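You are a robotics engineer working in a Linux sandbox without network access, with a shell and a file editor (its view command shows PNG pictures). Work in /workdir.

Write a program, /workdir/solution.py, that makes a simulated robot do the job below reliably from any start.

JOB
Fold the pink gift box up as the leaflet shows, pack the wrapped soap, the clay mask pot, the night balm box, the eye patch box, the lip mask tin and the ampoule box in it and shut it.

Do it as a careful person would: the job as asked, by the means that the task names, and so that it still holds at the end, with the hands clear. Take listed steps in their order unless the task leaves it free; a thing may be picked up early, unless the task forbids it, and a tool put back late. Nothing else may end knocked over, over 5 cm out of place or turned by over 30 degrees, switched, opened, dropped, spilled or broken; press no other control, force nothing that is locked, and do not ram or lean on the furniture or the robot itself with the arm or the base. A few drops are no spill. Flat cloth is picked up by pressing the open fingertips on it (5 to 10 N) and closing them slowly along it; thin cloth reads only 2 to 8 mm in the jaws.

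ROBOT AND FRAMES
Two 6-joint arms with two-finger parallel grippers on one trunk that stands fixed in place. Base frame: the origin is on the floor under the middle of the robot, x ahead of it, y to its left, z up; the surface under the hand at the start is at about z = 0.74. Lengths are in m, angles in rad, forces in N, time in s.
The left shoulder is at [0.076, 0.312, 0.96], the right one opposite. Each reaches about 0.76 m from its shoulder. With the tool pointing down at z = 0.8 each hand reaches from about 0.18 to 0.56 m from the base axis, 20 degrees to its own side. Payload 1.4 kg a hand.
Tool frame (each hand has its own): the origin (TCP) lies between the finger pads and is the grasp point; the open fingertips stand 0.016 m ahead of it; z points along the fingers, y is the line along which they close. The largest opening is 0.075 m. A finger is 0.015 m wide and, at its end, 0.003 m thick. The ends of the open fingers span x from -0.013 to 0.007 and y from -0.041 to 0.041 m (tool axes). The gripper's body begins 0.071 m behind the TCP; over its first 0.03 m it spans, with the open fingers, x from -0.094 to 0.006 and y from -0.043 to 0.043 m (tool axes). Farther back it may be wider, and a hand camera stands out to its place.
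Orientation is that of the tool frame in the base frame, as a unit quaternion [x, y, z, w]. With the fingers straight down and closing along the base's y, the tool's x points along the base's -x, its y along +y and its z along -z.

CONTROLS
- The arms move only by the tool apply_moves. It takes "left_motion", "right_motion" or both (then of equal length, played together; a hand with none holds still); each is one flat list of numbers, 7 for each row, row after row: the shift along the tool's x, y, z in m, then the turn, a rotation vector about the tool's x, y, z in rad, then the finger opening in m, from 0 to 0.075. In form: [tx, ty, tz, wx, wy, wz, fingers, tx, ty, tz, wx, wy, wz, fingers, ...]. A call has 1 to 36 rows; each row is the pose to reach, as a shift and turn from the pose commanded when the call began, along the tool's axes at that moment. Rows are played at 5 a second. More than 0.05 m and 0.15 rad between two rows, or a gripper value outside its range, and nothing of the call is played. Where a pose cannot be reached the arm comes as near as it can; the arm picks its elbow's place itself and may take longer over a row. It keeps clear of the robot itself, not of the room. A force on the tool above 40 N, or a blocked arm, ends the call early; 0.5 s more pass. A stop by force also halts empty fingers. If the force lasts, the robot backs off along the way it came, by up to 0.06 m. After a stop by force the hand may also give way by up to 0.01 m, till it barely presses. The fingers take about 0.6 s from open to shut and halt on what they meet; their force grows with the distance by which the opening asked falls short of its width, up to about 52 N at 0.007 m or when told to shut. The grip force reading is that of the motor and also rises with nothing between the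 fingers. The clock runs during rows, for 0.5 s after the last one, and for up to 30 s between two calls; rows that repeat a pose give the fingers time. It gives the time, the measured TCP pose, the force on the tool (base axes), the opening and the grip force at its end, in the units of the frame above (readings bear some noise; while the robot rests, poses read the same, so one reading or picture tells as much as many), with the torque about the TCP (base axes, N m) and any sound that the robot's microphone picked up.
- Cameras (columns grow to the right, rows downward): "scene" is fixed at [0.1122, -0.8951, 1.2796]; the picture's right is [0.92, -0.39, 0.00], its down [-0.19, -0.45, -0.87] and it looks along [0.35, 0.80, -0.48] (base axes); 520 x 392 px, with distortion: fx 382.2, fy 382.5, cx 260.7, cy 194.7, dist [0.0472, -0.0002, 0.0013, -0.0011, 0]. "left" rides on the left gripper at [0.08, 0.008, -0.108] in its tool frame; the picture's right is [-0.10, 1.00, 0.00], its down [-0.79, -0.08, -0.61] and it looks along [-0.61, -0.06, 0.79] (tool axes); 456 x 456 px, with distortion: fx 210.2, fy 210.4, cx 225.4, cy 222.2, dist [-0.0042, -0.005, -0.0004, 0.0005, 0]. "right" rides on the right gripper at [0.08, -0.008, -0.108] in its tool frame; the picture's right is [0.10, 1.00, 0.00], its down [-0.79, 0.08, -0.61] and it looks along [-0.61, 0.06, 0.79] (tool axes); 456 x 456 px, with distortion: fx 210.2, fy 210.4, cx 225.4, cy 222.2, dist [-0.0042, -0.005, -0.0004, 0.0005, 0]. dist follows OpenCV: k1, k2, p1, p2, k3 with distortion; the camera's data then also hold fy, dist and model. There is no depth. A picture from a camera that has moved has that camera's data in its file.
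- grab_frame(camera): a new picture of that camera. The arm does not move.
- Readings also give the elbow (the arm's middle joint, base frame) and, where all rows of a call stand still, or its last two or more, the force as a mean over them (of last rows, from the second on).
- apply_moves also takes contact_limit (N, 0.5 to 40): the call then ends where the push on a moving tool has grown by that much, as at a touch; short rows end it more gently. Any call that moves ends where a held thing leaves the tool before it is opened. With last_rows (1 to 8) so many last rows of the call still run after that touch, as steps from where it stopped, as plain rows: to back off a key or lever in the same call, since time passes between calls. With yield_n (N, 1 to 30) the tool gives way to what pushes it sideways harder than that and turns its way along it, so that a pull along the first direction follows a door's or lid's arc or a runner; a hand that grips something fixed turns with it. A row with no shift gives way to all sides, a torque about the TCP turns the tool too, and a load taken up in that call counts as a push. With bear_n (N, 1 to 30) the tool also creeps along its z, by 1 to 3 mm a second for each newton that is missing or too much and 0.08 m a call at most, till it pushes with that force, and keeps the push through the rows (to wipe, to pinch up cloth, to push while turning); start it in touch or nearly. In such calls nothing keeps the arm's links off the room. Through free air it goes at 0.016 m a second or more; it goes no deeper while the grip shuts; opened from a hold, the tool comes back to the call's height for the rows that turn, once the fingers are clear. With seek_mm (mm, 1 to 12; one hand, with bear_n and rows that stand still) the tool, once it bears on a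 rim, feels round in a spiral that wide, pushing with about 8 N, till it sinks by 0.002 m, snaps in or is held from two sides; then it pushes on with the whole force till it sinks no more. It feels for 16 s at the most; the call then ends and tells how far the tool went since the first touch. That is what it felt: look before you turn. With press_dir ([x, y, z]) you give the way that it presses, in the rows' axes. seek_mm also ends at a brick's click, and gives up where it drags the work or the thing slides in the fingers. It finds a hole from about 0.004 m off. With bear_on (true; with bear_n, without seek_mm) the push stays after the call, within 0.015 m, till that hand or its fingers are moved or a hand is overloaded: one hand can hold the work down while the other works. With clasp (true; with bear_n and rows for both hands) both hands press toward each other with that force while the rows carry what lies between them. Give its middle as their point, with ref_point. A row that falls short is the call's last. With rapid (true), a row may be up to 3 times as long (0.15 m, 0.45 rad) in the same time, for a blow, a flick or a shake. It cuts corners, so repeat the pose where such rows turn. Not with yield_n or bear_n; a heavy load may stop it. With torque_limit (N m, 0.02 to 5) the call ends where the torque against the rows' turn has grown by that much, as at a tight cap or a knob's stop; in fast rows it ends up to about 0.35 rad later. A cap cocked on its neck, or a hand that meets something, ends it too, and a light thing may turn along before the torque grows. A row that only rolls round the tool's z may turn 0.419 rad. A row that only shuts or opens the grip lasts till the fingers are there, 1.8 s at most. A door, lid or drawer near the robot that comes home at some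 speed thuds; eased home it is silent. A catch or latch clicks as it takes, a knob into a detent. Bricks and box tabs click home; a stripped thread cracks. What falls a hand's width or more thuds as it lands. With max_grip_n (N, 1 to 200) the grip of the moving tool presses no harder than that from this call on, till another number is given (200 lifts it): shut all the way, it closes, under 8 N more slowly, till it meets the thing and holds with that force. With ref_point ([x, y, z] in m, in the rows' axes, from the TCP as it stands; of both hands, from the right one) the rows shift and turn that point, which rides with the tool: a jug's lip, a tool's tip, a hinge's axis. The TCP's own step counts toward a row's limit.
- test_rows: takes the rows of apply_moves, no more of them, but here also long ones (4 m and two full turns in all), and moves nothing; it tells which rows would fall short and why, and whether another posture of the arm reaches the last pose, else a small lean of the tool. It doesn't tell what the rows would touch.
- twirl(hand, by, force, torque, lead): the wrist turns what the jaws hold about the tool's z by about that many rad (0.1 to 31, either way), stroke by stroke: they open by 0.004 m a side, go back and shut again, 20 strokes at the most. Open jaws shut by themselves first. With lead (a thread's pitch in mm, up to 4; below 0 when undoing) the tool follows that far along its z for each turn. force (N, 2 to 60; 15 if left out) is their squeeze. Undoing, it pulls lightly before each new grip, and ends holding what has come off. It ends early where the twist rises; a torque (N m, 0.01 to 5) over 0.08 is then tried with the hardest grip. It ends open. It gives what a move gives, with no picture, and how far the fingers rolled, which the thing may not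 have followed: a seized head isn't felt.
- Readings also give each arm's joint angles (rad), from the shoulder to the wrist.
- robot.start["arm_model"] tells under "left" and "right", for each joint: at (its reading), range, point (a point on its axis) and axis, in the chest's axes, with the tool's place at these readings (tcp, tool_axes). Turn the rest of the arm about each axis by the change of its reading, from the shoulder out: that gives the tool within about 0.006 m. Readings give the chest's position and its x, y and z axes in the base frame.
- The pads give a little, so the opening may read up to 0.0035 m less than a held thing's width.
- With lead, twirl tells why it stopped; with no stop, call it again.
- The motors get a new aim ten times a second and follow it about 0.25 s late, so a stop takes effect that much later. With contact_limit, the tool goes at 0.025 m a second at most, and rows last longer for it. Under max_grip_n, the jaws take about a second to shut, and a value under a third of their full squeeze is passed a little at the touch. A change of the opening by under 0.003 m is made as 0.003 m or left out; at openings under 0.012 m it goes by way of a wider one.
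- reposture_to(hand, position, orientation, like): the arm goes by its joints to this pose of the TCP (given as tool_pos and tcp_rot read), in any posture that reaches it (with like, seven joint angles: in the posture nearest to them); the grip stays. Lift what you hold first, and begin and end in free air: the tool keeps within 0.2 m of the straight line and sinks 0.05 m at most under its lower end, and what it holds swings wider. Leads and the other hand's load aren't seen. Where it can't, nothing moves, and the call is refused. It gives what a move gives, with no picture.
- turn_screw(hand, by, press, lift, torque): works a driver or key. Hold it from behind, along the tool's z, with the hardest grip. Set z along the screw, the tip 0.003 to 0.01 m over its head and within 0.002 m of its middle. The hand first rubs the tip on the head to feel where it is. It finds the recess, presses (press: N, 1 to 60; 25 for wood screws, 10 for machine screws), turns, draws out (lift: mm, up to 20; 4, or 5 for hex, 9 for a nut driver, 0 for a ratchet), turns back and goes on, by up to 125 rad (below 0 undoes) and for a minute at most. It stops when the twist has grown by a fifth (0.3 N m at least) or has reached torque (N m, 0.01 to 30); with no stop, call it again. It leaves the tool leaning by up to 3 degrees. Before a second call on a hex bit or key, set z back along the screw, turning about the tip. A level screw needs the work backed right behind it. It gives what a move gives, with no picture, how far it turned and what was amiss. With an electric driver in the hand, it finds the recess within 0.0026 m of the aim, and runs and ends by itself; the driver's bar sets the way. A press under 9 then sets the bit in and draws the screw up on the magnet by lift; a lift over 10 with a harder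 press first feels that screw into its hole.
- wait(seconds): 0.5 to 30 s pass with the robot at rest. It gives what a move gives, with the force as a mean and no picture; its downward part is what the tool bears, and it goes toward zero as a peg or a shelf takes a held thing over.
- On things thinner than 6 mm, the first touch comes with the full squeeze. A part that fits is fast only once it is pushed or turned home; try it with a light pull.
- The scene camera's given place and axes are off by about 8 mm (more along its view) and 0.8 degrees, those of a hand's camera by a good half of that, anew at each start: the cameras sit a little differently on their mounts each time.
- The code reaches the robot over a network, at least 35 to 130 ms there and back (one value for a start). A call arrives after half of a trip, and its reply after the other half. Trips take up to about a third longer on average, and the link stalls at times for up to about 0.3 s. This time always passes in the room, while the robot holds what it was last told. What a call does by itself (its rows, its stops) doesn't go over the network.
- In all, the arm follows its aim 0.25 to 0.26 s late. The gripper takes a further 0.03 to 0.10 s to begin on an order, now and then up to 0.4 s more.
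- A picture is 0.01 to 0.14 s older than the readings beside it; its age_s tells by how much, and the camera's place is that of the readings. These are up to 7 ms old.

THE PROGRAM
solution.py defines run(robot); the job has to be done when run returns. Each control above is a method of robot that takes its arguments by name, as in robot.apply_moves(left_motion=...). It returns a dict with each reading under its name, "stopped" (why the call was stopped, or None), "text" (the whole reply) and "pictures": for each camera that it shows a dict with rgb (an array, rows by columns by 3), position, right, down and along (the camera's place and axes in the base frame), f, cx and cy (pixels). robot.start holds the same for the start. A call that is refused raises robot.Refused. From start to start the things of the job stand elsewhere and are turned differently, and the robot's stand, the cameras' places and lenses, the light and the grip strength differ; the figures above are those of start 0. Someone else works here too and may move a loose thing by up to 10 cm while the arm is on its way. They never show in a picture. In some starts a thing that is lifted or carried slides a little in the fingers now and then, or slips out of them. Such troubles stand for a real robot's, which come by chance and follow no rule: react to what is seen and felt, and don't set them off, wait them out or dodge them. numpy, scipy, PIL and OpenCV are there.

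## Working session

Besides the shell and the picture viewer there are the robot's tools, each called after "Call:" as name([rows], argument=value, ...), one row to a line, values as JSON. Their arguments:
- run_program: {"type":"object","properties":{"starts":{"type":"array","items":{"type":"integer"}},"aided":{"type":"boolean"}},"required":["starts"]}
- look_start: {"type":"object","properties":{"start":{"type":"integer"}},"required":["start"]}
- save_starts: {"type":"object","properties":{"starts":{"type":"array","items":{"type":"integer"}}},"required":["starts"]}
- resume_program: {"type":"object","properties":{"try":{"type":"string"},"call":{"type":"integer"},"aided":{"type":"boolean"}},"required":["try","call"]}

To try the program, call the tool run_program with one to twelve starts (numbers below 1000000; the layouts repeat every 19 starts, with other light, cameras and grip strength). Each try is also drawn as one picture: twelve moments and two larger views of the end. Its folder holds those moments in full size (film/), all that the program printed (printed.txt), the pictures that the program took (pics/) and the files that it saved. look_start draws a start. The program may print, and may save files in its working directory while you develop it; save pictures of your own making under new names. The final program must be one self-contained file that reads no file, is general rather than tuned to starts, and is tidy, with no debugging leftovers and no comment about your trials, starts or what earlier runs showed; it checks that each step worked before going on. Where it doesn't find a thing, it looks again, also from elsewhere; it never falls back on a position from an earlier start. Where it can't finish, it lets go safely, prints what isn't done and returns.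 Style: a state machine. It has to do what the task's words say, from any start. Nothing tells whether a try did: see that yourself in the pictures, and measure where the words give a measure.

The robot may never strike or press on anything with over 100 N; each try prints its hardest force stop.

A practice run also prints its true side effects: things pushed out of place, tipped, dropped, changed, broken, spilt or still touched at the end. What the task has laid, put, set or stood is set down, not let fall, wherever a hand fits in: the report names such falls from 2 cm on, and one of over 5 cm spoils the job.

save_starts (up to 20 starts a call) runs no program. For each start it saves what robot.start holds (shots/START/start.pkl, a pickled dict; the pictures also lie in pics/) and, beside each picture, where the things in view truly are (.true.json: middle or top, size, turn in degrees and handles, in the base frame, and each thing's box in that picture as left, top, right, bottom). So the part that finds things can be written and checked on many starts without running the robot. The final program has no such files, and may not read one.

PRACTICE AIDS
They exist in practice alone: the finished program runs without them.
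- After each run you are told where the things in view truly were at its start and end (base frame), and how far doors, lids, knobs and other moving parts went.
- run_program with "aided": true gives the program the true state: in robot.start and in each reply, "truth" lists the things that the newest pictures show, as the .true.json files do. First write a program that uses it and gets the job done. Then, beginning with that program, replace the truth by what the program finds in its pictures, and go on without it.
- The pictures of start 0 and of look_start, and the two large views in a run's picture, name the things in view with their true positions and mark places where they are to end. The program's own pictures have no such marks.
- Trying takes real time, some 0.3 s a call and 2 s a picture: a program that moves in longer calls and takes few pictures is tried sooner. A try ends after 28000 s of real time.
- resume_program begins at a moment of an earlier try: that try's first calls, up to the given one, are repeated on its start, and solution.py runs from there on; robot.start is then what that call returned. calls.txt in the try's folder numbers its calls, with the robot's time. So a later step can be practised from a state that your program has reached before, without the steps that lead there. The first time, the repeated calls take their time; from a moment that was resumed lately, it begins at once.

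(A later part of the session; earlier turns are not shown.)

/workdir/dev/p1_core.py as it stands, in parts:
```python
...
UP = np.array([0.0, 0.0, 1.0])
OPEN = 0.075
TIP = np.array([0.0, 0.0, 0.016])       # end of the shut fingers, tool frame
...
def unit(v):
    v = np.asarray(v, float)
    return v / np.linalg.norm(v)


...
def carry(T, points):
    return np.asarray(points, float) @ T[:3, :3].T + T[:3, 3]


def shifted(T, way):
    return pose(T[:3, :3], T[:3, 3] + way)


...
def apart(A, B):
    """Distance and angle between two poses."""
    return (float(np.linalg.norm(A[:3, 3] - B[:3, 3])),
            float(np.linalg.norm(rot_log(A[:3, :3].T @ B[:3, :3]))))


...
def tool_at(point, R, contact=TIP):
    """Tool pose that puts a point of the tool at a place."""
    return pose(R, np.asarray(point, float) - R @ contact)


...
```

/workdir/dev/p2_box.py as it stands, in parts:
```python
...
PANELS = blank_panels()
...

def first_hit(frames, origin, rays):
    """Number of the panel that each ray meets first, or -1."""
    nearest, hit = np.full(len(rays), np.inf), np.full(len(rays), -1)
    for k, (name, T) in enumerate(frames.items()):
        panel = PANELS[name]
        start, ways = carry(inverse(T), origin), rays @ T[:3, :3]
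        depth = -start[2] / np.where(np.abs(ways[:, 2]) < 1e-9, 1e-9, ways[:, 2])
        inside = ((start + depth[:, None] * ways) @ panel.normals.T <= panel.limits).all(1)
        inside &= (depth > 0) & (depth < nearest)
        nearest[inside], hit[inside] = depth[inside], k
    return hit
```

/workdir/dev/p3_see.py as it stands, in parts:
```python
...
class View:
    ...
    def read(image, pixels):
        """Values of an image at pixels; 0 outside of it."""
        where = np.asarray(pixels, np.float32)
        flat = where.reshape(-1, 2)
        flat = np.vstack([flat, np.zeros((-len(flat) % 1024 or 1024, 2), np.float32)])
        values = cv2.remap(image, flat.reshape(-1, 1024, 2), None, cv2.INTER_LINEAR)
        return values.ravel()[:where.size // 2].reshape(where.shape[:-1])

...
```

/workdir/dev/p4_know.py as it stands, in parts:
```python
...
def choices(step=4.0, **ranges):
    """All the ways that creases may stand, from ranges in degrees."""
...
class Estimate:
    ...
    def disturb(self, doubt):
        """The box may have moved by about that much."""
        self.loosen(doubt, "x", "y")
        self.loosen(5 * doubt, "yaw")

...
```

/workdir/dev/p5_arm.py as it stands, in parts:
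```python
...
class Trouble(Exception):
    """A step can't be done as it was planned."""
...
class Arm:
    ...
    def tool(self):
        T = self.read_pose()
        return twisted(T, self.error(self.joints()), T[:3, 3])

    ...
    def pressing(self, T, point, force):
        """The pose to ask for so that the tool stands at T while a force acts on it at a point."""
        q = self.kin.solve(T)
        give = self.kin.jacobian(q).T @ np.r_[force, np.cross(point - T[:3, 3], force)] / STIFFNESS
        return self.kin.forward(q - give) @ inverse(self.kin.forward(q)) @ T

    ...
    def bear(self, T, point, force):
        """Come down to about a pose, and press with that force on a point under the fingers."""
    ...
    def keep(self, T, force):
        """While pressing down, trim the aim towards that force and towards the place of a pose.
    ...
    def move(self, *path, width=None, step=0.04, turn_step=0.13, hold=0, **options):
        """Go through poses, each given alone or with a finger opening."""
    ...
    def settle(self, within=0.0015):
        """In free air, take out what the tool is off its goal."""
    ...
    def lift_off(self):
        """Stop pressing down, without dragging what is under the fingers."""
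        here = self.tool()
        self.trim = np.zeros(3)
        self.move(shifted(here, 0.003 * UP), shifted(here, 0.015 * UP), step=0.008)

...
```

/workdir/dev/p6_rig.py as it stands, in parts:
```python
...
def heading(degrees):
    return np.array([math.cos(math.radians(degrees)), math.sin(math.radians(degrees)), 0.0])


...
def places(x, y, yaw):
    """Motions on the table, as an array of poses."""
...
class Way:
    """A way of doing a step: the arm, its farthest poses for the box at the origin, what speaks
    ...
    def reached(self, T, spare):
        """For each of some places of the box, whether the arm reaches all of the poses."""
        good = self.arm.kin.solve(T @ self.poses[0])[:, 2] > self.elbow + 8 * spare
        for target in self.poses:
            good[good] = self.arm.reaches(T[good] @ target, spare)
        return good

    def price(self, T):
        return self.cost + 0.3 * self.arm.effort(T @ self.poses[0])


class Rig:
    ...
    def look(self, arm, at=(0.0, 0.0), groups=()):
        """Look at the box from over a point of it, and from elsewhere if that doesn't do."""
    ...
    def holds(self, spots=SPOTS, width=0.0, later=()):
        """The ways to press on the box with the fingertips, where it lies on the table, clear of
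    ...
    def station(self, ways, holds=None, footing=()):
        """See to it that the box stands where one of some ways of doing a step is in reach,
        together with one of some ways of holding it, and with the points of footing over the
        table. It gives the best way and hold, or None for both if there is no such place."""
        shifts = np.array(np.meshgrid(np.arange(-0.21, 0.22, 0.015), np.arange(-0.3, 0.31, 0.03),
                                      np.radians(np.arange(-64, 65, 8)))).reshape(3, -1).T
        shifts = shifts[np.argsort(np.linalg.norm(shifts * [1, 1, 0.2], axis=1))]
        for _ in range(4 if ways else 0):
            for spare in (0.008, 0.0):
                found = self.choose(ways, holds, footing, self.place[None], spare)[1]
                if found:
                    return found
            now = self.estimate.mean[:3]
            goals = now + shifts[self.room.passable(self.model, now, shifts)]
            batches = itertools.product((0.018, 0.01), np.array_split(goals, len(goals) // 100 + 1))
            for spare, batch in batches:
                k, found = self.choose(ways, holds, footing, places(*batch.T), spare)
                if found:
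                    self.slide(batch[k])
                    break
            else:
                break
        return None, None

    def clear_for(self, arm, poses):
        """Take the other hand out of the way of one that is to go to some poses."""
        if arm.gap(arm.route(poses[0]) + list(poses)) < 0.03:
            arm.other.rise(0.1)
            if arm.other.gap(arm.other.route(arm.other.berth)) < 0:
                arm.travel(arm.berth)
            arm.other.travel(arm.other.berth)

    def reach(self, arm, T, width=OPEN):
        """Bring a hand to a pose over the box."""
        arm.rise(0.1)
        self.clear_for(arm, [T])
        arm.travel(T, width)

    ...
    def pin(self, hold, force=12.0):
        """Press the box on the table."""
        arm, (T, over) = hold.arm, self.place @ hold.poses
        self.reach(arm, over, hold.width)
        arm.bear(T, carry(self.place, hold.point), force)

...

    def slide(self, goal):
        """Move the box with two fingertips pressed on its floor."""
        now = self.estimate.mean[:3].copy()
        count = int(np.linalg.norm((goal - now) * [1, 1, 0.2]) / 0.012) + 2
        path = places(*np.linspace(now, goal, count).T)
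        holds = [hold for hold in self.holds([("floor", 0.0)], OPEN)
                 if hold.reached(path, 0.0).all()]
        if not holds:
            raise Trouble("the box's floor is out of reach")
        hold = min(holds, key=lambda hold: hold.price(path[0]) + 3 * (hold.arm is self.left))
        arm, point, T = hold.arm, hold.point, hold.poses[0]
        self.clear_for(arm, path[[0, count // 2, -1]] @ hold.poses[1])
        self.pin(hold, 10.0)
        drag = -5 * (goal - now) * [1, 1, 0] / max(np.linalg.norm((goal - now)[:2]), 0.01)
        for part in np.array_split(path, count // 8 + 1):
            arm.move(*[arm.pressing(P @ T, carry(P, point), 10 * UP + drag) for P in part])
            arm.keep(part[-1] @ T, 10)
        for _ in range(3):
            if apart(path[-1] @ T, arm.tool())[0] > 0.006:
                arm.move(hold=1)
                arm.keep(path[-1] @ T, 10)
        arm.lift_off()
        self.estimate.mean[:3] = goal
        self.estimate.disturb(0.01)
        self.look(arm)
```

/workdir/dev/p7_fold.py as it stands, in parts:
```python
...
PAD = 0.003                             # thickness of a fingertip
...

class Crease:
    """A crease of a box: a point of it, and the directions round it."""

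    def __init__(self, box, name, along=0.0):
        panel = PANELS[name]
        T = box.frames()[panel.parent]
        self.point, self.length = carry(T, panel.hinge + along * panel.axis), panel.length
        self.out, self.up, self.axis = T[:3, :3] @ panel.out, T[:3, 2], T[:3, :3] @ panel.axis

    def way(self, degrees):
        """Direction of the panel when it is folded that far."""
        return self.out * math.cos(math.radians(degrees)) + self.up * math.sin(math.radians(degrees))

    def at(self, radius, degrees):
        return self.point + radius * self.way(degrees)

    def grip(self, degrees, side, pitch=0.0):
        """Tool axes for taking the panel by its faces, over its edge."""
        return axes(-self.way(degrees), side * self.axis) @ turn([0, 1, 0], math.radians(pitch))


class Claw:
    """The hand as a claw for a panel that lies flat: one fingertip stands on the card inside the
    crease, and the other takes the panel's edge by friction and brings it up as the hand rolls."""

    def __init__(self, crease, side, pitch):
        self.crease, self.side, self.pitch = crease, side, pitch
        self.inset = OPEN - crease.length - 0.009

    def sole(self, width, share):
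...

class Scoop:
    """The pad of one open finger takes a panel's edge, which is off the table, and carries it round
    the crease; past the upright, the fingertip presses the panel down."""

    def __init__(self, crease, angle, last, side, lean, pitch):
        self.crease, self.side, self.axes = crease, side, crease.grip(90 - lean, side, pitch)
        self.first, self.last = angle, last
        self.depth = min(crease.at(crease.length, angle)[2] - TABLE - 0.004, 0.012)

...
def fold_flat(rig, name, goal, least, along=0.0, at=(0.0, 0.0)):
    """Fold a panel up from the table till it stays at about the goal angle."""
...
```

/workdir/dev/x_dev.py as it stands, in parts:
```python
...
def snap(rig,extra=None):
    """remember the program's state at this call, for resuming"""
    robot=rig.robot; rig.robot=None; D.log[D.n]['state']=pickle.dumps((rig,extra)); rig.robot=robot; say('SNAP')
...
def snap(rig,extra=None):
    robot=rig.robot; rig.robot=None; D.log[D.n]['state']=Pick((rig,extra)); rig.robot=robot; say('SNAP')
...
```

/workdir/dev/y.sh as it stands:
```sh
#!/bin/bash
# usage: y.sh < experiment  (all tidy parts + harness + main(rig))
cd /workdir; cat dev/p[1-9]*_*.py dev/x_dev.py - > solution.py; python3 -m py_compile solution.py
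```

```bash
cd /workdir
python3 - <<'EOF'
import re
p7=open('dev/p7_fold.py').read()
i=p7.index('class Crease:'); j=p7.index('class Claw:')
crease=p7[i:j]
p7=p7[:i]+p7[j:]
p2=open('dev/p2_box.py').read()
k=p2.index('def first_hit')
p2=p2[:k]+crease+p2[k:]
open('dev/p2_box.py','w').write(p2)

clamp='''class Clamp:
    """One fingertip stands on the card behind a panel that is up, and the other one lays the
    panel down flat towards it."""
    RADIUS = 0.027                      # of the place where the outer fingertip pushes

    def __init__(self, crease, side, pitch):
        self.crease, self.side, self.pitch = crease, side, pitch
        self.inset = crease.length + 0.005

    def pose(self, roll, width, place):
        sole = [0.0015 - 0.0055 * np.sign(self.pitch), self.side * (width / 2 + PAD), TIP[2]]
        return tool_at(place, self.crease.grip(90 + roll, self.side, self.pitch), sole), width

    def at(self, angle, place):
        """With the outer fingertip on the panel at an angle of it."""
        out, up, _ = self.RADIUS * heading(angle) + [self.inset, 0, 0]
        return self.pose(math.degrees(math.atan2(up, out)), math.hypot(out, up), place)

    @property
    def place(self):
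        return self.crease.at(-self.inset - PAD, 0)

    def poses(self):
        T = self.pose(7, OPEN, self.place)[0]
        return [T, shifted(T, 0.09 * UP)] + [self.at(a, self.place)[0] for a in (90, 125, 180)]

    def stroke(self, arm):
        T = self.pose(7, OPEN, self.place)[0]
        arm.rig.reach(arm, shifted(T, 0.09 * UP))
        arm.bear(T, self.place, 10.0)
        place = self.place + (arm.tool()[2, 3] - T[2, 3]) * UP

        def pressed(rows):
            return [(arm.pressing(T, place, 10 * UP), width) for T, width in rows]
        path = pressed([self.pose(20, OPEN, place)] + [self.at(a, place) for a in range(60, 186, 8)])
        arm.move(*path, hold=4, max_grip_n=15)
        arm.move(*path[::-1], max_grip_n=200)
        arm.lift_off()
        arm.move(shifted(T, 0.09 * UP))


def clamp_down(rig, name, along):
    kinds = [(side, pitch) for pitch in (0, 12, -12, 24, -24) for side in (1, -1)]
    crease = Crease(rig.model, name, along)
    way, _ = rig.station([Way(rig.right, Clamp(crease, *kind).poses(), 0.1 * abs(kind[1]), kind=kind)
                          for kind in kinds], footing=[crease.at(-0.05, 0)])
    if not way:
        raise Trouble(f"there is no room to bring the {name} panel within reach")
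    Clamp(Crease(rig.box, name, along), *way.kind).stroke(way.arm)


'''
k=p7.index('class Scoop:')
p7=p7[:k]+clamp+p7[k:]
open('dev/p7_fold.py','w').write(p7)

p6=open('dev/p6_rig.py').read()
k=p6.index('    def slide(self, goal):')
p6=p6[:k]+'''    def handles(self):
        """The ways to take the box by a wall that stands."""
        model, found = self.model, []
        walls = [name for name in ("near", "far") if model.folds[name] > math.radians(70)]
        if model.folds["top"] + model.folds["inner"] > math.radians(170):
            walls = ["front"]
        for name, side, pitch in itertools.product(walls, (1, -1), (0, 20, -20, 35, -35)):
            crease, angle = Crease(model, name, 0.0005 * side * pitch), math.degrees(model.folds[name])
            T = tool_at(crease.at(crease.length - 0.02, angle), crease.grip(angle, side, pitch))
            found += [Way(arm, [T, shifted(T, 0.07 * UP)], 0.03 * abs(pitch))
                      for arm in self.arms.values()]
        return found

    def slide(self, goal):
        """Move the box on the table, as far towards a goal as one hand gets."""
        now = self.estimate.mean[:3].copy()
        stops = np.linspace(now, goal, int(np.linalg.norm((goal - now) * [1, 1, 0.2]) / 0.012) + 2)
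        path, handles = places(*stops.T), self.handles()
        ways = handles or self.holds([("floor", 0.0)])
        counts = [np.cumprod(way.reached(path, 0.0)).sum() for way in ways]
        count, way = max(zip(counts, ways), key=lambda item: (item[0], -item[1].price(path[0])))
        if count < 2:
            raise Trouble("the box is out of reach")
        self.clear_for(way.arm, path[[0, count // 2, count - 1]] @ way.poses[1])
        (self.haul if handles else self.drag)(way, path[:count])
        self.estimate.mean[:3] = stops[count - 1]
        self.estimate.disturb(0.01)
        self.look(way.arm)

    def haul(self, handle, path):
        """Move the box by a wall."""
        arm, (T, over) = handle.arm, handle.poses
        self.reach(arm, path[0] @ over, 0.04)
        arm.move(path[0] @ T, step=0.02, hold=1)
        arm.settle(0.003)
        arm.move(width=0, hold=2, max_grip_n=20)
        arm.move(*path @ shifted(T, 0.002 * UP), hold=1)
        arm.settle(0.003)
        arm.move(width=0.04, hold=1, max_grip_n=200)
        arm.move(path[-1] @ over)

    def drag(self, hold, path):
        """Move the box with a fingertip pressed on its floor."""
        arm, point, T = hold.arm, hold.point, hold.poses[0]
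        self.pin(hold, 10.0)
        friction = -4 * unit((path[-1] - path[0])[:3, 3])
        for part in np.array_split(path, len(path) // 8 + 1):
            arm.move(*[arm.pressing(P @ T, carry(P, point), 10 * UP + friction) for P in part])
            arm.keep(part[-1] @ T, 10)
        for _ in range(3):
            if apart(path[-1] @ T, arm.tool())[0] > 0.006:
                arm.move(hold=1)
                arm.keep(path[-1] @ T, 10)
        arm.lift_off()
'''
p6=p6.replace('''        shifts = np.array(np.meshgrid(np.arange(-0.21, 0.22, 0.015), np.arange(-0.3, 0.31, 0.03),
                                      np.radians(np.arange(-64, 65, 8)))).reshape(3, -1).T
''','''        turns = np.radians(np.arange(-64, 65, 8)) if self.handles() else [0.0]
        shifts = np.array(np.meshgrid(np.arange(-0.21, 0.22, 0.015), np.arange(-0.3, 0.31, 0.03),
                                      turns)).reshape(3, -1).T
''')
open('dev/p6_rig.py','w').write(p6)
EOF
cat > /tmp/e.py <<'EOF'
RESUME=('052_start5',491)
def main(rig,extra):
    E=rig.estimate
    for name,along,at in (('far wing',-0.015*PANELS['far wing'].axis[1],(0,-0.2)),('near wing',-0.015*PANELS['near wing'].axis[1],(0,-0.2)),('flap',0,(0,-0.22))):
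        fold_flat(rig,name,72,58,along,at); snap(rig,1)
        clamp_down(rig,name,along)
        E.disturb(0.005); rig.look(rig.right,at,[choices(3,**{name.replace(' ','_'):(50,110)})]); snap(rig,1)
EOF
dev/y.sh < /tmp/e.py
```

```text
(no output)
```

Call:
resume_program(try="052_start5", call=491, aided=true)

```text
start 5: the program ran to its end; ended at 999 s after 175 calls; force stops 0; side effects: none; picture: runs/053_start5/film.png
truly, at the start (base frame, m): pink gift box middle [0.446, -0.199, 0.741], turned 176.0 degrees; wrapped soap middle [0.505, 0.244, 0.755], turned -86.0 degrees; pink gift box inside top [0.446, -0.2, 0.742], turned 176.0 degrees; clay mask pot middle [0.52, 0.155, 0.755], turned -69.0 degrees; night balm box middle [0.599, 0.169, 0.755], turned -87.0 degrees; eye patch box middle [0.426, 0.231, 0.754], turned -77.0 degrees; lip mask tin middle [0.441, 0.142, 0.753], turned -90.0 degrees; ampoule box middle [0.584, 0.257, 0.753], turned -78.0 degrees; pink gift box right front ear middle [0.332, -0.089, 0.741], turned to -0.0 degrees (shut 90.0, open 0.0); pink gift box right side middle [0.324, -0.19, 0.741], turned to 0.0 degrees (shut 90.0, open 0.0); goods tray middle [0.512, 0.2, 0.747], turned -81.0 degrees; pink gift box inner wall middle [0.458, -0.042, 0.741], turned to -0.0 degrees (shut 90.0, open 0.0); pink gift box wall top middle [0.456, -0.07, 0.741], turned to -0.0 degrees (shut 90.0, open 0.0); pink gift box front wall middle [0.453, -0.099, 0.741], turned to -0.0 degrees (shut 90.0, open 0.0); pink gift box right back ear middle [0.317, -0.29, 0.741], turned to 0.0 degrees (shut 90.0, open 0.0); pink gift box back wall middle [0.438, -0.299, 0.741], turned to -0.0 degrees (shut 90.0, open 0.0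)
truly, at the end (base frame, m): pink gift box middle [0.352, -0.215, 0.741], turned -159.0 degrees; wrapped soap middle [0.505, 0.244, 0.755], turned -86.0 degrees; pink gift box inside top [0.353, -0.216, 0.742], turned -159.0 degrees; clay mask pot middle [0.52, 0.155, 0.755], turned -69.0 degrees; night balm box middle [0.599, 0.169, 0.755], turned -87.0 degrees; eye patch box middle [0.426, 0.231, 0.754], turned -77.0 degrees; lip mask tin middle [0.441, 0.142, 0.753], turned -90.0 degrees; ampoule box middle [0.584, 0.257, 0.753], turned -78.0 degrees; pink gift box lid middle [0.424, -0.399, 0.741], turned to 0.0 degrees (shut 90.0, open 0.0); pink gift box left lid wing middle [0.511, -0.369, 0.761], turned to 92.3 degrees (shut 90.0, open 0.0); pink gift box lid flap middle [0.456, -0.479, 0.757], turned to 46.1 degrees (shut 90.0, open 0.0); pink gift box right lid wing middle [0.341, -0.435, 0.761], turned to 93.8 degrees (shut 90.0, open 0.0); pink gift box back wall middle [0.389, -0.308, 0.741], turned to -0.0 degrees (shut 90.0, open 0.0); pink gift box left back ear middle [0.445, -0.262, 0.767], turned to 77.7 degrees (shut 90.0, open 0.0); pink gift box right back ear middle [0.316, -0.312, 0.767], turned to 78.4 degrees (shut 90.0, open 0.0); pink gift box left side middle [0.442, -0.18, 0.767], turned to 89.1 degrees (shut 90.0, open 0.0)
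truly, parts that move: pink gift box right front ear turns from 90 (shut) to 0 (open) degrees: -0 at the start, -0 to 89.6 on the way, 89.6 at the end; pink gift box right side turns from 90 (shut) to 0 (open) degrees: 0 at the start, 0 to 89.2 on the way, 89.2 at the end; pink gift box inner wall turns from 90 (shut) to 0 (open) degrees: -0 at the start, -0 to 94.4 on the way, 94.4 at the end; pink gift box wall top turns from 90 (shut) to 0 (open) degrees: -0 at the start, -0 to 86.4 on the way, 84.8 at the end; pink gift box front wall turns from 90 (shut) to 0 (open) degrees: -0 at the start, -0 to 89.5 on the way, 89.5 at the end; pink gift box right back ear turns from 90 (shut) to 0 (open) degrees: 0 at the start, 0 to 78.8 on the way, 78.4 at the end; pink gift box back wall turns from 90 (shut) to 0 (open) degrees: -0 at the start, -0.2 to 0.5 on the way, -0 at the end; pink gift box left side turns from 90 (shut) to 0 (open) degrees: 89.2 at the start, 89.1 to 89.2 on the way, 89.1 at the end
```

```bash
cd /workdir; cat dev/looks.sh dev/fl.sh; sed -E 's/ (near|far|front|top|inner|nfe|ffe|nbe|fbe)[= ][-0-9/?]+//g' runs/053_start5/log.txt | grep -vE "touch|settle|travel|rise" | cut -c1-150
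```

```text
#!/bin/bash
# only looks and marks of the last run
cd /workdir; n=${1:-$(ls runs | tail -1 | cut -c1-3)}
for d in runs/${n}_*; do echo == $d; grep -v " tip \[" $d/log.txt | cut -c1-${2:-150}; done
#!/bin/bash
# fl.sh RUNDIR from to [keep-regex of truth fields]: compact trace
awk -F'[# ]' -v a=${2:-0} -v b=${3:-9999} '$2>=a&&$2<=b' /workdir/runs/$1/log.txt | grep -v "  travel\|  rise\|  settle" | sed 's/<[a-z_]* / /; s/  */ /g; s/\[ /[/g' | python3 -c "
import sys,re
last={}; lb=None
for l in sys.stdin:
    l=l.rstrip(); m=re.search(r' (\[[-\d ]+y-?\d+ t\d+\])(.*)',l)
    if m:
        d=dict(x.split('=') for x in m.group(2).split()); o=' '.join(k+'='+v for k,v in d.items() if last.get(k)!=v); last.update(d)
        l=l[:m.start()]+(' '+m.group(1) if m.group(1)!=lb else '')+' '+o; lb=m.group(1)
    print(l.replace('tip ','')[:${4:-170}])
"
#491 SNAP
#499   bear<stroke r tip [ 440 -419    5] err [4 2 7] w 74.8 g 0 F [ 2 -2 15] [321 -212 0 y11 t0] fw=76
#500   stroke<clamp_down r tip [ 421 -423    2] err [10  4  9] w 23.5 g 13 F [-2 -1 14] [322 -213 0 y11 t0] fw=172
#501   stroke<clamp_down r tip [ 443 -419   15] err [15  3 11] w 74.5 g 0 F [-3  0 11] [321 -213 0 y10 t0] fw=94
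#502   lift_off<stroke r tip [ 444 -420   32] err [ 2 -1  3] w 75.0 g 0 F [ 1  0 -3] [321 -213 0 y10 t0] fw=94
#503   stroke<clamp_down r tip [ 455 -420  103] err [15 -3  6] w 75.0 g 0 F [-4  2  0] [321 -213 0 y10 t0] fw=94
#507 LOOK good True 0.58 at 0.321 -0.223 10 err [ 0.  -8.4  0.3] fw 96/94 0.4s
#507 SNAP
#509   haul<slide r tip [ 306 -150   35] err [-2  0  3] w 40.0 g 0 F [0 0 2] [321 -213 0 y10 t0]
#511   haul<slide r tip [ 307 -150   33] err [-1  0  0] w 6.2 g 32 F [-1  0  1] [322 -216 0 y10 t0]
#512   haul<slide r tip [ 315 -151   35] err [2 1 0] w 6.2 g 32 F [-4 -2  0] [340 -215 2 y18 t0]
#513   haul<slide r tip [ 315 -151   35] err [2 1 0] w 40.0 g 0 F [-1 -1  1] [340 -215 0 y18 t0]
#514   haul<slide r tip [ 319 -150   99] err [ 6  2 -4] w 40.0 g 0 F [ 0  1 -3] [340 -215 0 y18 t0]
#517 LOOK good True 0.58 at 0.341 -0.219 18 err [ 0.5 -2.2 -0.1] fw 96/94? 0.2s
#525   press<bite r tip [ 305 -460    1] err [11  1  7] w 75.0 g 0 F [ 4 -3 10] [340 -215 0 y18 t0] fw=94
#526   bite<stroke r tip [ 303 -460    1] err [10  0  7] w 63.0 g 13 F [-2  0 18] [339 -216 0 y18 t0] nw=1 fw=94
#527   press<stroke r tip [ 302 -460    4] err [13  3  6] w 59.9 g 12 F [ 0  0 17] [339 -216 0 y18 t0] nw=9 fw=94
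#528   press<stroke r tip [ 304 -459   10] err [-3  0  9] w 56.6 g 3 F [-1 -1 18] [339 -216 0 y18 t0] nw=26 fw=94
#529   press<stroke r tip [ 310 -456   13] err [-15  -1  14] w 42.3 g 0 F [-1  0 14] [339 -215 0 y18 t0] nw=15 fw=94
#530   press<stroke r tip [ 296 -462   23] err [-8 -2  8] w 74.5 g 0 F [ 5 -2 14] [339 -215 0 y18 t0] nw=15 fw=94
#531   stroke<claw_up r tip [ 284 -465   84] err [-5 -1  3] w 75.0 g 0 F [ 3 -2 -1] [339 -215 0 y18 t0] nw=15 fw=94
#535 LOOK good True 0.59 at 0.341 -0.225 18 err [ 1.  -8.3  0. ] nw 11/15 fw 96/94 0.4s
#543   press<bite r tip [ 303 -469    3] err [18  2  7] w 75.0 g 0 F [ 2  0 12] [339 -215 0 y18 t0] nw=15 fw=94
#544   bite<stroke r tip [ 304 -469    3] err [18  1  7] w 62.7 g 8 F [ 0 -1 15] [338 -216 0 y18 t0] nw=16 fw=94
#545   press<stroke r tip [ 306 -468    5] err [12  2  6] w 62.2 g 5 F [ 0  0 14] [338 -216 0 y18 t0] nw=22 fw=94
#546   press<stroke r tip [ 309 -467   12] err [-4 -1 10] w 58.5 g 6 F [ 0 -1 19] [338 -216 0 y18 t0] nw=41 fw=94
#547   press<stroke r tip [ 314 -464   17] err [-17  -3  18] w 53.8 g 4 F [ 0 -1 18] [338 -216 0 y18 t0] nw=58 fw=94
#548   press<stroke r tip [ 317 -461   18] err [-27  -6  29] w 41.2 g 1 F [ 5 -4 15] [341 -210 0 y20 t0] nw=60 fw=93
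#549   press<stroke r tip [ 305 -467   31] err [-12  -4  15] w 74.2 g 0 F [ 8  0 12] [341 -210 0 y20 t0] nw=34 fw=93
#550   stroke<claw_up r tip [ 286 -473   84] err [-5 -1  3] w 75.0 g 0 F [ 4 -2  0] [341 -210 0 y20 t0] nw=34 fw=93
#554 LOOK good True 0.59 at 0.343 -0.221 20 err [ 0.9 -8.9 -0.2] nw 35/34 fw 96/93 0.4s
#556   take<swing_up r tip [ 299 -460   39] err [-2 -2  5] w 44.0 g 0 F [ 1 -1  2] [341 -210 0 y20 t0] nw=34 fw=93
#559   take<swing_up r tip [ 300 -460    7] err [-2  1 -1] w 44.0 g 0 F [ 0 -1  3] [341 -210 0 y20 t0] nw=34 fw=93
#560   take<swing_up r tip [ 308 -462   13] err [13  2  6] w 16.5 g 26 F [-4  2 24] [334 -211 0 y22 t0] nw=44 fw=93
#561   take<swing_up r tip [ 308 -462   13] err [13  2  6] w 17.4 g 14 F [-4  2 22] [334 -211 0 y22 t0] nw=44 fw=93
#562   swing<swing_up r tip [ 348 -444   22] err [ 4  2 -2] w 1.4 g 29 F [-6  0  2] [350 -210 2 y20 t1] nw=132 fw=93
#563   swing<swing_up r tip [ 319 -451   26] err [-7  1 -2] w 1.4 g 29 F [ 3 -2 -2] [337 -210 2 y19 t1] lid=-2 nw=88 fw=93
#564   swing<swing_up r tip [ 326 -451   27] err [ 0  1 -1] w 40.3 g 0 F [ 3 -2 -3] [341 -210 0 y20 t0] nw=68 fw=93
#565   swing<swing_up r tip [ 332 -456   66] err [ 8 -4 -2] w 40.3 g 0 F [ 0  1 -2] [342 -210 0 y20 t0] nw=68 fw=93
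#569 LOOK good True 0.65 at 0.344 -0.219 20 err [ 1.4 -6.9 -0.1] nw 70/68 fw 96/93 0.6s
#569 SNAP
#577   bear<stroke r tip [ 341 -447    5] err [6 5 5] w 74.8 g 0 F [ 3 -2 16] [342 -210 0 y20 t0] nw=68 fw=93
#578   bear<stroke r tip [ 340 -447    5] err [6 5 5] w 74.8 g 0 F [ 2 -3 15] [342 -210 0 y20 t0] nw=68 fw=93
#579   stroke<clamp_down r tip [ 358 -440    2] err [-1  3  8] w 23.5 g 7 F [ 3 -2 19] [341 -210 0 y20 t0] nw=172 fw=93
#580   stroke<clamp_down r tip [ 338 -445   16] err [-6  4  9] w 74.5 g 0 F [ 4 -3 12] [342 -209 0 y20 t0] nw=94 fw=93
#581   lift_off<stroke r tip [ 340 -447   32] err [ 1 -1  1] w 75.0 g 0 F [ 1 -1 -3] [342 -209 0 y20 t0] nw=94 fw=93
#582   stroke<clamp_down r tip [ 339 -449  101] err [-1 -2  4] w 75.0 g 0 F [ 5 -2 -1] [342 -209 0 y20 t0] nw=94 fw=93
#586 LOOK good True 0.64 at 0.346 -0.218 20 err [ 3.  -7.1 -0.2] nw 96/94 fw 96/93 0.5s
#586 SNAP
#594   press<bite r tip [ 447 -486    1] err [ 6 -8 13] w 74.8 g 0 F [-1  4 17] [342 -209 0 y20 t0] nw=94 fw=93
#595   bite<stroke r tip [ 448 -488    0] err [ 7 -9 13] w 61.9 g 5 F [-1  1 17] [344 -214 0 y20 t0] nw=94 fw=93
#596   bite<stroke r tip [ 446 -485    1] err [ 5 -6 13] w 74.5 g 0 F [ 3  2 19] [342 -209 0 y20 t0] nw=94 fw=93
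#597   press<bite r tip [ 446 -485    1] err [ 6 -5 14] w 74.5 g 0 F [-1  6 21] [342 -209 0 y20 t0] nw=94 fw=93
#598   bite<stroke r tip [ 448 -490    0] err [  8 -10  14] w 61.0 g 0 F [-2  3 20] [343 -210 0 y20 t0] nw=94 fw=93
#599   bite<stroke r tip [ 445 -485    1] err [ 6 -5 15] w 74.5 g 0 F [ 2  4 23] [343 -210 0 y20 t0] nw=94 fw=93
#600   press<bite r tip [ 445 -485    1] err [ 7 -6 14] w 74.5 g 0 F [ 2  3 20] [343 -210 0 y20 t0] nw=94 fw=93
#601   bite<stroke r tip [ 447 -488    0] err [ 8 -9 14] w 61.6 g 4 F [-1  1 18] [344 -214 0 y20 t0] nw=94 fw=93
#602   bite<stroke r tip [ 444 -483    1] err [ 6 -4 14] w 74.2 g 0 F [ 1  3 21] [342 -208 0 y20 t0] nw=94 fw=93
#603   press<bite r tip [ 445 -482    0] err [ 8 -7 13] w 74.2 g 0 F [ 2  0 20] [342 -208 0 y20 t0] nw=94 fw=93
#604   bite<stroke r tip [ 445 -482    0] err [ 9 -6 13] w 64.1 g 14 F [ 2 -2 19] [343 -210 0 y20 t0] nw=94 fw=93
#605   press<stroke r tip [ 446 -482    4] err [10 -6 13] w 60.8 g 11 F [ 2 -2 20] [343 -210 0 y20 t0] flap=9 nw=94 fw=93
#606   press<stroke r tip [ 445 -479    9] err [ 15 -16  17] w 57.7 g 5 F [ 0 -1 22] [343 -210 0 y20 t0] flap=26 nw=94 fw=93
#607   press<stroke r tip [ 444 -473   13] err [ 18 -23  23] w 44.5 g 0 F [-1  0 19] [343 -210 0 y20 t0] flap=15 nw=94 fw=93
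#608   press<stroke r tip [ 448 -487   23] err [  8 -12  14] w 74.5 g 0 F [-3  2 10] [343 -210 0 y20 t0] flap=15 nw=94 fw=93
#609   stroke<claw_up r tip [ 458 -503   87] err [ 8 -9  5] w 75.0 g 0 F [-5  3  0] [343 -210 0 y20 t0] flap=15 nw=94 fw=93
#613 LOOK good True 0.55 at 0.344 -0.218 20 err [ 0.3 -6.3 -0.3] flap 8/15 nw 97/94 fw 96/93 0.3s
#622   press<bite r tip [ 444 -487    2] err [ 4 -1 12] w 75.0 g 0 F [ 3  0 17] [343 -210 0 y20 t0] flap=15 nw=94 fw=93
#623   bite<stroke r tip [ 443 -484    1] err [ 3  2 12] w 63.3 g 9 F [ 2 -1 18] [343 -210 0 y20 t0] flap=16 nw=94 fw=93
#624   press<stroke r tip [ 444 -481    4] err [10 -4 13] w 62.4 g 6 F [ 3 -2 20] [343 -210 0 y20 t0] flap=24 nw=94 fw=93
#625   press<stroke r tip [ 442 -476   10] err [ 15 -17  17] w 58.5 g 5 F [ 0  0 22] [343 -210 0 y20 t0] flap=44 nw=94 fw=93
#626   press<stroke r tip [ 442 -472   15] err [ 18 -26  26] w 51.8 g 5 F [-2  0 19] [342 -209 0 y20 t0] flap=61 nw=94 fw=93
#627   press<stroke r tip [ 441 -469   18] err [ 16 -31  35] w 45.1 g 5 F [ 1 -3 15] [342 -209 0 y20 t0] flap=75 nw=94 fw=93
#628   press<stroke r tip [ 445 -475   21] err [ 18 -37  42] w 40.6 g 1 F [0 0 2] [341 -205 0 y20 t0] flap=65 nw=94 fw=93
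#628 STOP stopped in row 1 (right hand): the held thing left the tool; the commanded pose is now the measured one
#629   press<stroke r tip [ 448 -488   31] err [  4 -13  15] w 73.9 g 0 F [0 1 8] [341 -205 0 y20 t0] flap=38 nw=94 fw=92
#630   stroke<claw_up r tip [ 458 -507   77] err [ 5 -6 -5] w 74.5 g 0 F [-5  3  0] [341 -204 0 y20 t0] flap=38 nw=94 fw=92
#634 LOOK good True 0.48 at 0.342 -0.212 20 err [-0.1 -6.5 -0.4] flap 33/38 nw 97/94 fw 95/92 0.4s
#636   take<swing_up r tip [ 436 -490   32] err [-5  3 -3] w 43.7 g 0 F [-3  2  2] [341 -204 0 y20 t0] flap=38 nw=94 fw=92
#639   take<swing_up r tip [ 438 -491    9] err [-3  1  1] w 43.7 g 0 F [-1  0  2] [341 -204 0 y20 t0] flap=38 nw=94 fw=92
#640   take<swing_up r tip [ 436 -491   15] err [-7  8  8] w 13.7 g 11 F [-3  3 12] [342 -207 0 y20 t0] flap=50 nw=94 fw=92
#641   take<swing_up r tip [ 436 -491   15] err [-7  8  8] w 13.7 g 10 F [-2  3 13] [342 -207 0 y20 t0] flap=50 nw=94 fw=92
#642   swing<swing_up r tip [ 425 -446   24] err [ 0  2 -1] w 1.4 g 34 F [0 0 2] [332 -199 0 y22 t0] lid=3 flap=129 nw=94 fw=92
#643   swing<swing_up r tip [ 436 -473   29] err [ 4 -6 -1] w 1.4 g 34 F [-5  2  0] [352 -207 2 y19 t1] lid=2 flap=83 nw=94 fw=92
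#644   swing<swing_up r tip [ 432 -468   31] err [-1  0  1] w 40.3 g 0 F [-5  2  1] [346 -203 0 y19 t0] flap=67 nw=94 fw=92
#645   swing<swing_up r tip [ 438 -473   65] err [ 5 -2 -4] w 40.3 g 0 F [ 1  0 -2] [346 -203 0 y19 t0] flap=67 nw=94 fw=92
#649 LOOK good True 0.52 at 0.347 -0.210 19 err [ 0.3 -5.4  0.1] flap 67/67 nw 97/94 fw 95/92 0.7s
#649 SNAP
#658   bear<stroke r tip [ 433 -453    4] err [ 1 -3  6] w 75.0 g 0 F [-1  0 13] [351 -212 0 y21 t0] flap=24 nw=94 fw=92
#659   stroke<clamp_down r tip [ 426 -433    0] err [ 2 -9  8] w 24.9 g 0 F [-1  1 14] [353 -215 0 y21 t0] flap=46 nw=94 fw=92
#660   stroke<clamp_down r tip [ 434 -453   13] err [  5 -12   9] w 74.5 g 0 F [-3  0 11] [352 -215 0 y21 t0] flap=46 nw=94 fw=92
#661   lift_off<stroke r tip [ 431 -452   21] err [-3  1 -7] w 75.0 g 0 F [ 0  1 -2] [352 -215 0 y21 t0] flap=46 nw=94 fw=92
#662   stroke<clamp_down r tip [ 438 -457   89] err [ 6 -5 -7] w 75.0 g 0 F [ 1  0 -2] [352 -215 0 y21 t0] flap=46 nw=94 fw=92
#666 LOOK good True 0.50 at 0.353 -0.219 21 err [-0.  -2.4  0.2] flap 45/46 nw 97/94 fw 94/92 0.5s
#666 SNAP
```

```bash
cd /workdir; cat dev/lib.py; cat dev/t19.py; cat dev/p3_see.py
```

```text
import pickle,json,glob,os,sys,time
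for f in sorted(glob.glob('/workdir/dev/p[1-9]*_*.py')): exec(compile(open(f).read(),f,'exec'))
np.set_printoptions(linewidth=200,suppress=True,precision=3)
def load(run): return pickle.load(open(f'/workdir/runs/{run}/log.pkl','rb'))
def meas(l,h): return pose(Rotation.from_quat(l[h+'_tcp_rot']).as_matrix(),l[h+'_tool_pos'])
NAMES={'right side':'near','left side':'far','front wall':'front','wall top':'top','inner wall':'inner','back wall':'back','lid':'lid','lid flap':'flap','right lid wing':'near wing','left lid wing':'far wing','right front ear':'near front ear','left front ear':'far front ear','right back ear':'near back ear','left back ear':'far back ear'}
def truebox(T):
    b=T['pink gift box']; return Box(b['centre'][0],b['centre'][1],np.radians((b['yaw']+360)%360-180),{v:np.radians(T[k]['now']) for k,v in NAMES.items() if k in T})
def draw(view,box,scale=2,reach=3,gamma=0.6):
    im=cv2.resize((255*(view.rgb[...,::-1]/255.)**gamma).astype(np.uint8),None,fx=scale,fy=scale,interpolation=cv2.INTER_CUBIC)
    e=Edges(view,box); m,s=e.match(reach)
    for p,o,l,k in zip(e.pixels,e.outline,e.line,s):
        cv2.circle(im,tuple(int(v) for v in ((p+0.5)*scale-0.5).round()),1,((0,255,0) if o else (255,0,0) if l else (255,255,0)) if k>0.2 else (0,0,255),-1)
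    return im
def sheet(ims,cols,out='/workdir/v/a.png'):
    H=max(i.shape[0] for i in ims);W=max(i.shape[1] for i in ims)
    ims=[cv2.copyMakeBorder(i,0,H-i.shape[0],0,W-i.shape[1],0) for i in ims]
    while len(ims)%cols: ims.append(np.zeros_like(ims[0]))
    cv2.imwrite(out,np.vstack([np.hstack(ims[r:r+cols]) for r in range(0,len(ims),cols)]))
def truth(k):
    T={}
    for f in glob.glob(f'/workdir/shots/{k}/pics/*.true.json'):
        d=json.load(open(f)); d=d if isinstance(d,list) else d.get('things',d)
        for t in d: T[t['name'].replace('pink gift box ','')]=t
    return T
def start(k): return pickle.load(open(f'/workdir/shots/{k}/start.pkl','rb'))
class R_: pass
def mkrig(s):
    r=R_(); r.start=s; return Rig(r)
def layout_rig(k):
    src=open('/workdir/dev/x_dev.py').read(); g=globals(); g['ST']=k
    exec(src[src.index('XE=['):src.index('def begin')],g)
    rig=mkrig(start(k)); rig.estimate.place(truebox(truth(k)),0.001); stub_room(rig); return rig
exec(open('/workdir/dev/lib.py').read())
def slide(self,g): print('   slide',((g-self.estimate.mean[:3])*[1000,1000,57.3]).round(),'->',g*[1,1,57.3]); self.estimate.mean[:3]=g
Rig.slide=slide
Rig.pin=lambda s,h,f=0: print('      pin',h.arm.hand,h.point[:2]); Rig.unpin=lambda *a:0
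Scoop.stroke=lambda s,arm,*a: print('      scoop',arm.hand,s.side)
Claw.stroke=lambda s,arm,roll,last,flat: print('      claw',last)
for k in map(int,sys.argv[1:]):
    rig=layout_rig(k); print('layout',k,rig.estimate.mean[:3]*[1,1,57.3]); t=time.time()
    for n in ('far','near'):
        try:
            claw_up(rig,n,0,0); rig.estimate.assume(n,np.radians(15),0.01)
            scoop_up(rig,n,160); rig.estimate.assume(n,np.radians(90),0.01)
        except Trouble as e: print('   !!',e)
    print('  t',round(time.time()-t,1))


# ---------------------------------------------------------------- pictures

PINK = 0.13                             # card is pinker than this, the table and greys are not
PINK_STEP = 0.55                        # from the table to the card
CORNER_SPLITS = np.cumsum([len(panel.corners) for panel in PANELS.values()])[:-1]


class View:
    """A picture with its camera."""

    def __init__(self, picture, camera="scene"):
        self.camera, self.gain = camera, np.eye(6)      # how the estimated errors move the camera
        R = np.column_stack([picture["right"], picture["down"], picture["along"]])
        self.pose = pose(Rotation.from_matrix(R).as_matrix(), picture["position"])
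        self.given = self.pose
        self.pivot = self.pose[:3, 3]       # the point about which the pose is in doubt
        self.focal = np.array([picture["f"], picture.get("fy", picture["f"])])
        self.centre = np.array([picture["cx"], picture["cy"]])
        self.dist = np.array(picture.get("dist", np.zeros(5)), float)
        self.rgb = np.asarray(picture["rgb"])[..., :3]
        logs = np.log(cv2.GaussianBlur(self.rgb.astype(np.float32), (0, 0), 0.7) + 4)
        self.light = logs.mean(2)
        self.pink = logs[..., 0] + logs[..., 2] - 2 * logs[..., 1]
        self.free = np.ones(self.light.shape, np.float32)   # 0 where the robot is in the way
        self.votes = None

    def hide(self, points, margin):
        """Leave out the part of the picture that a convex body covers."""
        hull = cv2.convexHull(self.project(points).round().astype(np.int32))
        cv2.fillConvexPoly(self.free, hull, 0)
        cv2.polylines(self.free, [hull], True, 0, 2 * margin)

    def project(self, points):
        local = (np.asarray(points, float) - self.pose[:3, 3]) @ self.pose[:3, :3]
        depth = np.maximum(local[..., 2], 0.01)
        x, y = local[..., 0] / depth, local[..., 1] / depth
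        k1, k2, p1, p2, _ = self.dist
        r2 = np.minimum(x * x + y * y, 2.5)
        grow = 1 + k1 * r2 + k2 * r2 * r2
        bent = np.stack([x * grow + 2 * p1 * x * y + p2 * (r2 + 2 * x * x),
                         y * grow + 2 * p2 * x * y + p1 * (r2 + 2 * y * y)], -1)
        return bent * self.focal + self.centre

    def rays(self, pixels):
        (fx, fy), (cx, cy) = self.focal, self.centre
        flat = cv2.undistortPoints(np.asarray(pixels, float).reshape(-1, 1, 2),
                                   np.array([[fx, 0, cx], [0, fy, cy], [0, 0, 1]]), self.dist)
        return np.c_[flat[:, 0], np.ones(len(flat))] @ self.pose[:3, :3].T

    def slope(self, points, normals):
        """How far each point moves along a picture direction for a step along x, y, z."""
        local = (points - self.pose[:3, 3]) @ self.pose[:3, :3]
        across = normals * self.focal / local[:, 2:]
        along = -(across * local[:, :2]).sum(1) / local[:, 2]
        return np.c_[across, along] @ self.pose[:3, :3].T

    def cover(self, box):
        """How well the box covers what is pink, and leaves the table bare."""
        if self.votes is None:
            votes = np.interp(self.pink, [-0.15, -0.07, 0.14, 0.24], [-1, -0.3, -0.3, 1])
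            self.votes = (votes * self.free)[::2, ::2].astype(np.float32)
        mask = np.zeros(self.votes.shape, np.uint8)
        corners = (self.project(box.corners()) * 4).round().astype(np.int32)
        for polygon in np.split(corners, CORNER_SPLITS):
            cv2.fillConvexPoly(mask, polygon, 1, shift=3)
        return float(self.votes[mask > 0].sum())

    def correct(self, twist):
        self.pose = twisted(self.given, twist, self.pivot)

    @staticmethod
    def read(image, pixels):
        """Values of an image at pixels; 0 outside of it."""
        where = np.asarray(pixels, np.float32)
        flat = where.reshape(-1, 2)
        flat = np.vstack([flat, np.zeros((-len(flat) % 1024 or 1024, 2), np.float32)])
        values = cv2.remap(image, flat.reshape(-1, 1024, 2), None, cv2.INTER_LINEAR)
        return values.ravel()[:where.size // 2].reshape(where.shape[:-1])

    def across(self, image, pixels, normals, offsets):
        """Profiles of an image across edges, smoothed along them."""
        lines = pixels[:, None] + offsets[None, :, None] * normals[:, None]
        beside = normals[:, None, ::-1] * [1, -1]
        return sum(self.read(image, lines + k * beside) for k in (-1.5, 0, 1.5)) / 3


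def spaced(a, b, spacing=0.006):
    count = int(np.linalg.norm(b - a) / spacing)
    return [a + (b - a) * (i + 1) / (count + 1) for i in range(count)]


def blank_marks():
    """Points round each panel, and points on the creases and slits, which show as lines while
    the card is flat there. For each: its panel, the panel across the line or -1, its place in
    the flat blank and its outward direction."""
    names, marks = list(PANELS), []
    for k, (name, panel) in enumerate(PANELS.items()):
        for a, b, n in zip(panel.corners, np.roll(panel.corners, -1, 0), panel.normals):
            marks += [(k, -1, p, n) for p in spaced(a, b)]
            if name not in ("floor", "top", "inner") and n @ panel.out < -0.99:
                marks += [(k, names.index(panel.parent), p, n) for p in spaced(a, b)]
            elif "ear" in name and n[0] * a[0] < -0.09:
                marks += [(k, names.index(name.split()[1]), p + 0.00075 * n, n)
                          for p in spaced(a, b, 0.004)]
    return [np.array(column) for column in zip(*marks)]


MARKS = blank_marks()


class Edges:
    """The box's edges and lines as a camera should see them."""

    def __init__(self, view, box):
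        frames = box.frames()
        owner, other, flat, outward = MARKS
        placed = np.array(list(frames.values()))
        T, line = placed[owner], other >= 0
        points = np.einsum("nij,nj->ni", T[:, :3, :3], flat) + T[:, :3, 3]
        outward, faces = np.einsum("nij,nj->ni", T[:, :3, :3], outward), T[:, :3, 2]
        pixels = view.project(points)
        along = view.project(points + 0.001 * np.cross(faces, outward)) - pixels
        normals = along[:, ::-1] * [1, -1] / (np.linalg.norm(along, axis=1)[:, None] + 1e-9)
        slope = view.slope(points, normals)
        sign = np.where((slope * outward).sum(1) < 0, -1, 1)[:, None]
        normals, slope = normals * sign, slope * sign
        side = np.where(line[:, None], view.pose[:3, 3] - points, slope)
        points = points + 0.5 * CARD * faces * np.sign((side * faces).sum(1))[:, None]
        seen = ((view.read(view.free, pixels) > 0.99) & (np.linalg.norm(along, axis=1) > 0.08)
                & ((points - view.pose[:3, 3]) @ view.pose[:3, 2] > 0.03)
                & (~line | (np.abs(T - placed[other]).max((1, 2)) < 0.08)))
        owner, other, line = owner[seen], other[seen], line[seen]
        points, pixels, normals = points[seen], pixels[seen], normals[seen]
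        inner, outer, beyond = (
            first_hit(frames, view.pose[:3, 3], view.rays(pixels + k * normals))
            if len(pixels) else owner for k in (-1.5, 1.5, 5.0))
        level = (outer >= 0) & (np.abs((placed[outer, :3, 2] * placed[owner, :3, 2]).sum(1)) > 0.95)
        keep = np.where(line, beyond == other,
                        (inner == owner) & ~level & ((outer < 0) == (beyond < 0)))
        self.owner, self.points, self.normals = owner[keep], points[keep], normals[keep]
        self.line, self.outline = line[keep], (~line & (outer < 0))[keep]
        self.view, self.frames, self.pixels = view, frames, view.project(self.points)

    def strengths(self, reach):
        """How much the picture looks like each edge, at offsets up to reach pixels."""
        view = self.view
        offsets = np.arange(-reach - 4, reach + 4.1, 0.5)
        pink, light, free = (view.across(image, self.pixels, self.normals, offsets)
                             for image in (view.pink, view.light, view.free))
        count = len(offsets) - 16

        def near(values, first, last):
            return sum(values[:, 8 + k:8 + k + count] for k in range(first, last + 1)) / (
                last - first + 1)
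        inside, outside = near(pink, -6, -2), near(pink, 2, 6)
        outline = (near(pink, -4, -1) - near(pink, 1, 4)) / PINK_STEP
        outline *= (inside > PINK) & (outside < PINK)
        outline *= near(light, 2, 6) > near(light, -6, -2) - 0.45
        step = [near(v, -3, -1) - near(v, 1, 3) - (near(v, -6, -4) - near(v, -3, -1)
                + near(v, 1, 3) - near(v, 4, 6)) * 2 / 3 for v in (light, pink)]
        fold = np.minimum(np.hypot(step[0] / 0.2, step[1] / 0.4), 1.2)
        line = np.tanh((near(light, -8, -5) + near(light, 5, 8) - 2 * near(light, -2, 2)) / 0.12)
        on_card = np.minimum(inside, outside) > PINK
        strength = np.where(self.outline[:, None], outline,
                            np.where(self.line[:, None], line, fold) * on_card)
        return offsets[8:-8], strength * (near(free, -8, 8) > 0.99)

    def match(self, reach):
        """For each edge the offset at which the picture shows it, and how surely."""
        offsets, strength = self.strengths(reach)
        best = np.argmax(strength * np.exp(-0.5 * (offsets / reach) ** 2), 1)
        rows = np.arange(len(best))
        for _ in range(2):
            best = np.clip(best, 1, len(offsets) - 2)
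            best += np.argmax([strength[rows, best + k] for k in (-1, 0, 1)], 0) - 1
        best = np.clip(best, 1, len(offsets) - 2)
        a, b, c = (strength[rows, best + k] for k in (-1, 0, 1))
        peak = np.clip(0.5 * (a - c) / np.minimum(a - 2 * b + c, -1e-6), -1, 1)
        sure = np.clip((b - 0.25) / 0.3, 0, 1) * np.where(self.outline, 1.0, 0.5)
        return offsets[best] + 0.5 * peak, sure

    def evidence(self):
        """How well the edges are borne out where they are expected."""
        best = np.clip(self.strengths(2)[1].max(1, initial=0), 0, 1)
        return float((best - 0.3)[~self.line].sum())

    def slopes(self, box, creases):
        """How the edges move in the picture with the box's x, y, yaw and creases,
        and with the camera."""
        slope = self.view.slope(self.points, self.normals)
        columns = [slope[:, 0], slope[:, 1],
                   np.cross(self.points - [box.x, box.y, 0], slope)[:, 2]]
        for name in creases:
            T, panel = self.frames[name], PANELS[name]
            moves = CARRIES[name][self.owner]
            lever = np.cross(self.points - carry(T, panel.hinge), slope)
            columns.append(moves * (lever @ (T[:3, :3] @ panel.axis)))
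        return np.column_stack(columns), -np.c_[slope, np.cross(self.points - self.view.pivot, slope)]


def robust_step(J, miss, sure, prior, offset, reach):
    """Least-squares step that heeds stray matches less and less."""
    step = np.zeros(len(prior))
    for scale in np.geomspace(reach, max(0.2 * reach, 0.7), 5):
        weight = sure / (1 + ((miss - J @ step) / scale) ** 2) ** 2
        normal = (J.T * weight) @ J + prior
        step = np.linalg.solve(normal, J.T @ (weight * miss) - prior @ offset)
    return step, normal, weight


def finger_outline(width):
    """The fingers' outline as the hand's camera sees it: points in the tool frame, the
    direction of the outline there, and on which side the background is."""
    outer, inner = np.arange(0.009, -0.05, -0.004), np.arange(0.009, -0.03, -0.004)
    thick = np.interp(-outer, [-0.0098, 0.0135, 0.05], [0.002, 0.0061, 0.0211])
    pad = np.interp(-inner, [-0.0098, 0.002, 0.03], [-0.0004, -0.0002, 0.0017])
    lines, sides = [], []
    for s in (1, -1):
        lines += [np.c_[np.full(len(outer), 0.007), s * (width / 2 + thick), outer],
                  np.c_[0.93 * inner - 0.0163, s * (width / 2 + pad), inner]]
        sides += [s] * len(outer) + [-s] * len(inner)
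    return np.vstack(lines), np.vstack([np.gradient(a, axis=0) for a in lines]), np.array(sides)


def fit_mount(picture, tool, width):
    """How the camera truly sits on the hand, from the fingers in its picture: a twist in the
    tool frame, and the share of their outline that was found."""
    view = View(picture)
    view.pose = view.given = inverse(tool) @ view.pose
    view.pivot = view.given[:3, 3]
    bright = np.exp(view.light / 2)
    points, along, sides = finger_outline(width)
    prior, twist = np.diag(np.repeat([0.004, 0.007], 3) ** -2.0), np.zeros(6)
    for reach in (18, 10, 6, 3, 3):
        pixels = view.project(points)
        normals = (view.project(points + 0.1 * along) - pixels)[:, ::-1] * [1, -1]
        normals *= (np.sign(normals[:, 0]) * sides / np.linalg.norm(normals, axis=1))[:, None]
        offsets = np.arange(-reach - 2, reach + 2.1, 0.25)
        line = view.across(bright, pixels, normals, offsets)
        rise = line[:, 16:] + line[:, 12:-4] - line[:, 4:-12] - line[:, :-16]
        slope = view.slope(points, normals)
        step, _, weight = robust_step(
            -np.c_[slope, np.cross(points - view.pivot, slope)], offsets[8:-8][rise.argmax(1)],
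            np.clip(rise.max(1) / 3 - 0.3, 0, 1), prior, twist, reach)
        twist += step
        view.correct(twist)
    return twist, float(weight.mean())


def hide_gripper(view, tool, width):
    """Leave a hand's own gripper out of its camera's picture."""
    for s in (1, -1):
        finger = np.array([[0.007, 0.002, 0.016], [-0.004, -0.001, 0.016], [0.007, 0.024, -0.056],
                           [-0.05, 0.0, -0.035], [0.007, 0.0, -0.056]])
        view.hide(carry(tool, (finger + [0, width / 2, 0]) * [1, s, 1]), 4)
    view.hide(carry(tool, [[0.007, y, z] for y in (-0.2, 0.2) for z in (-0.055, -0.13)]), 4)
```

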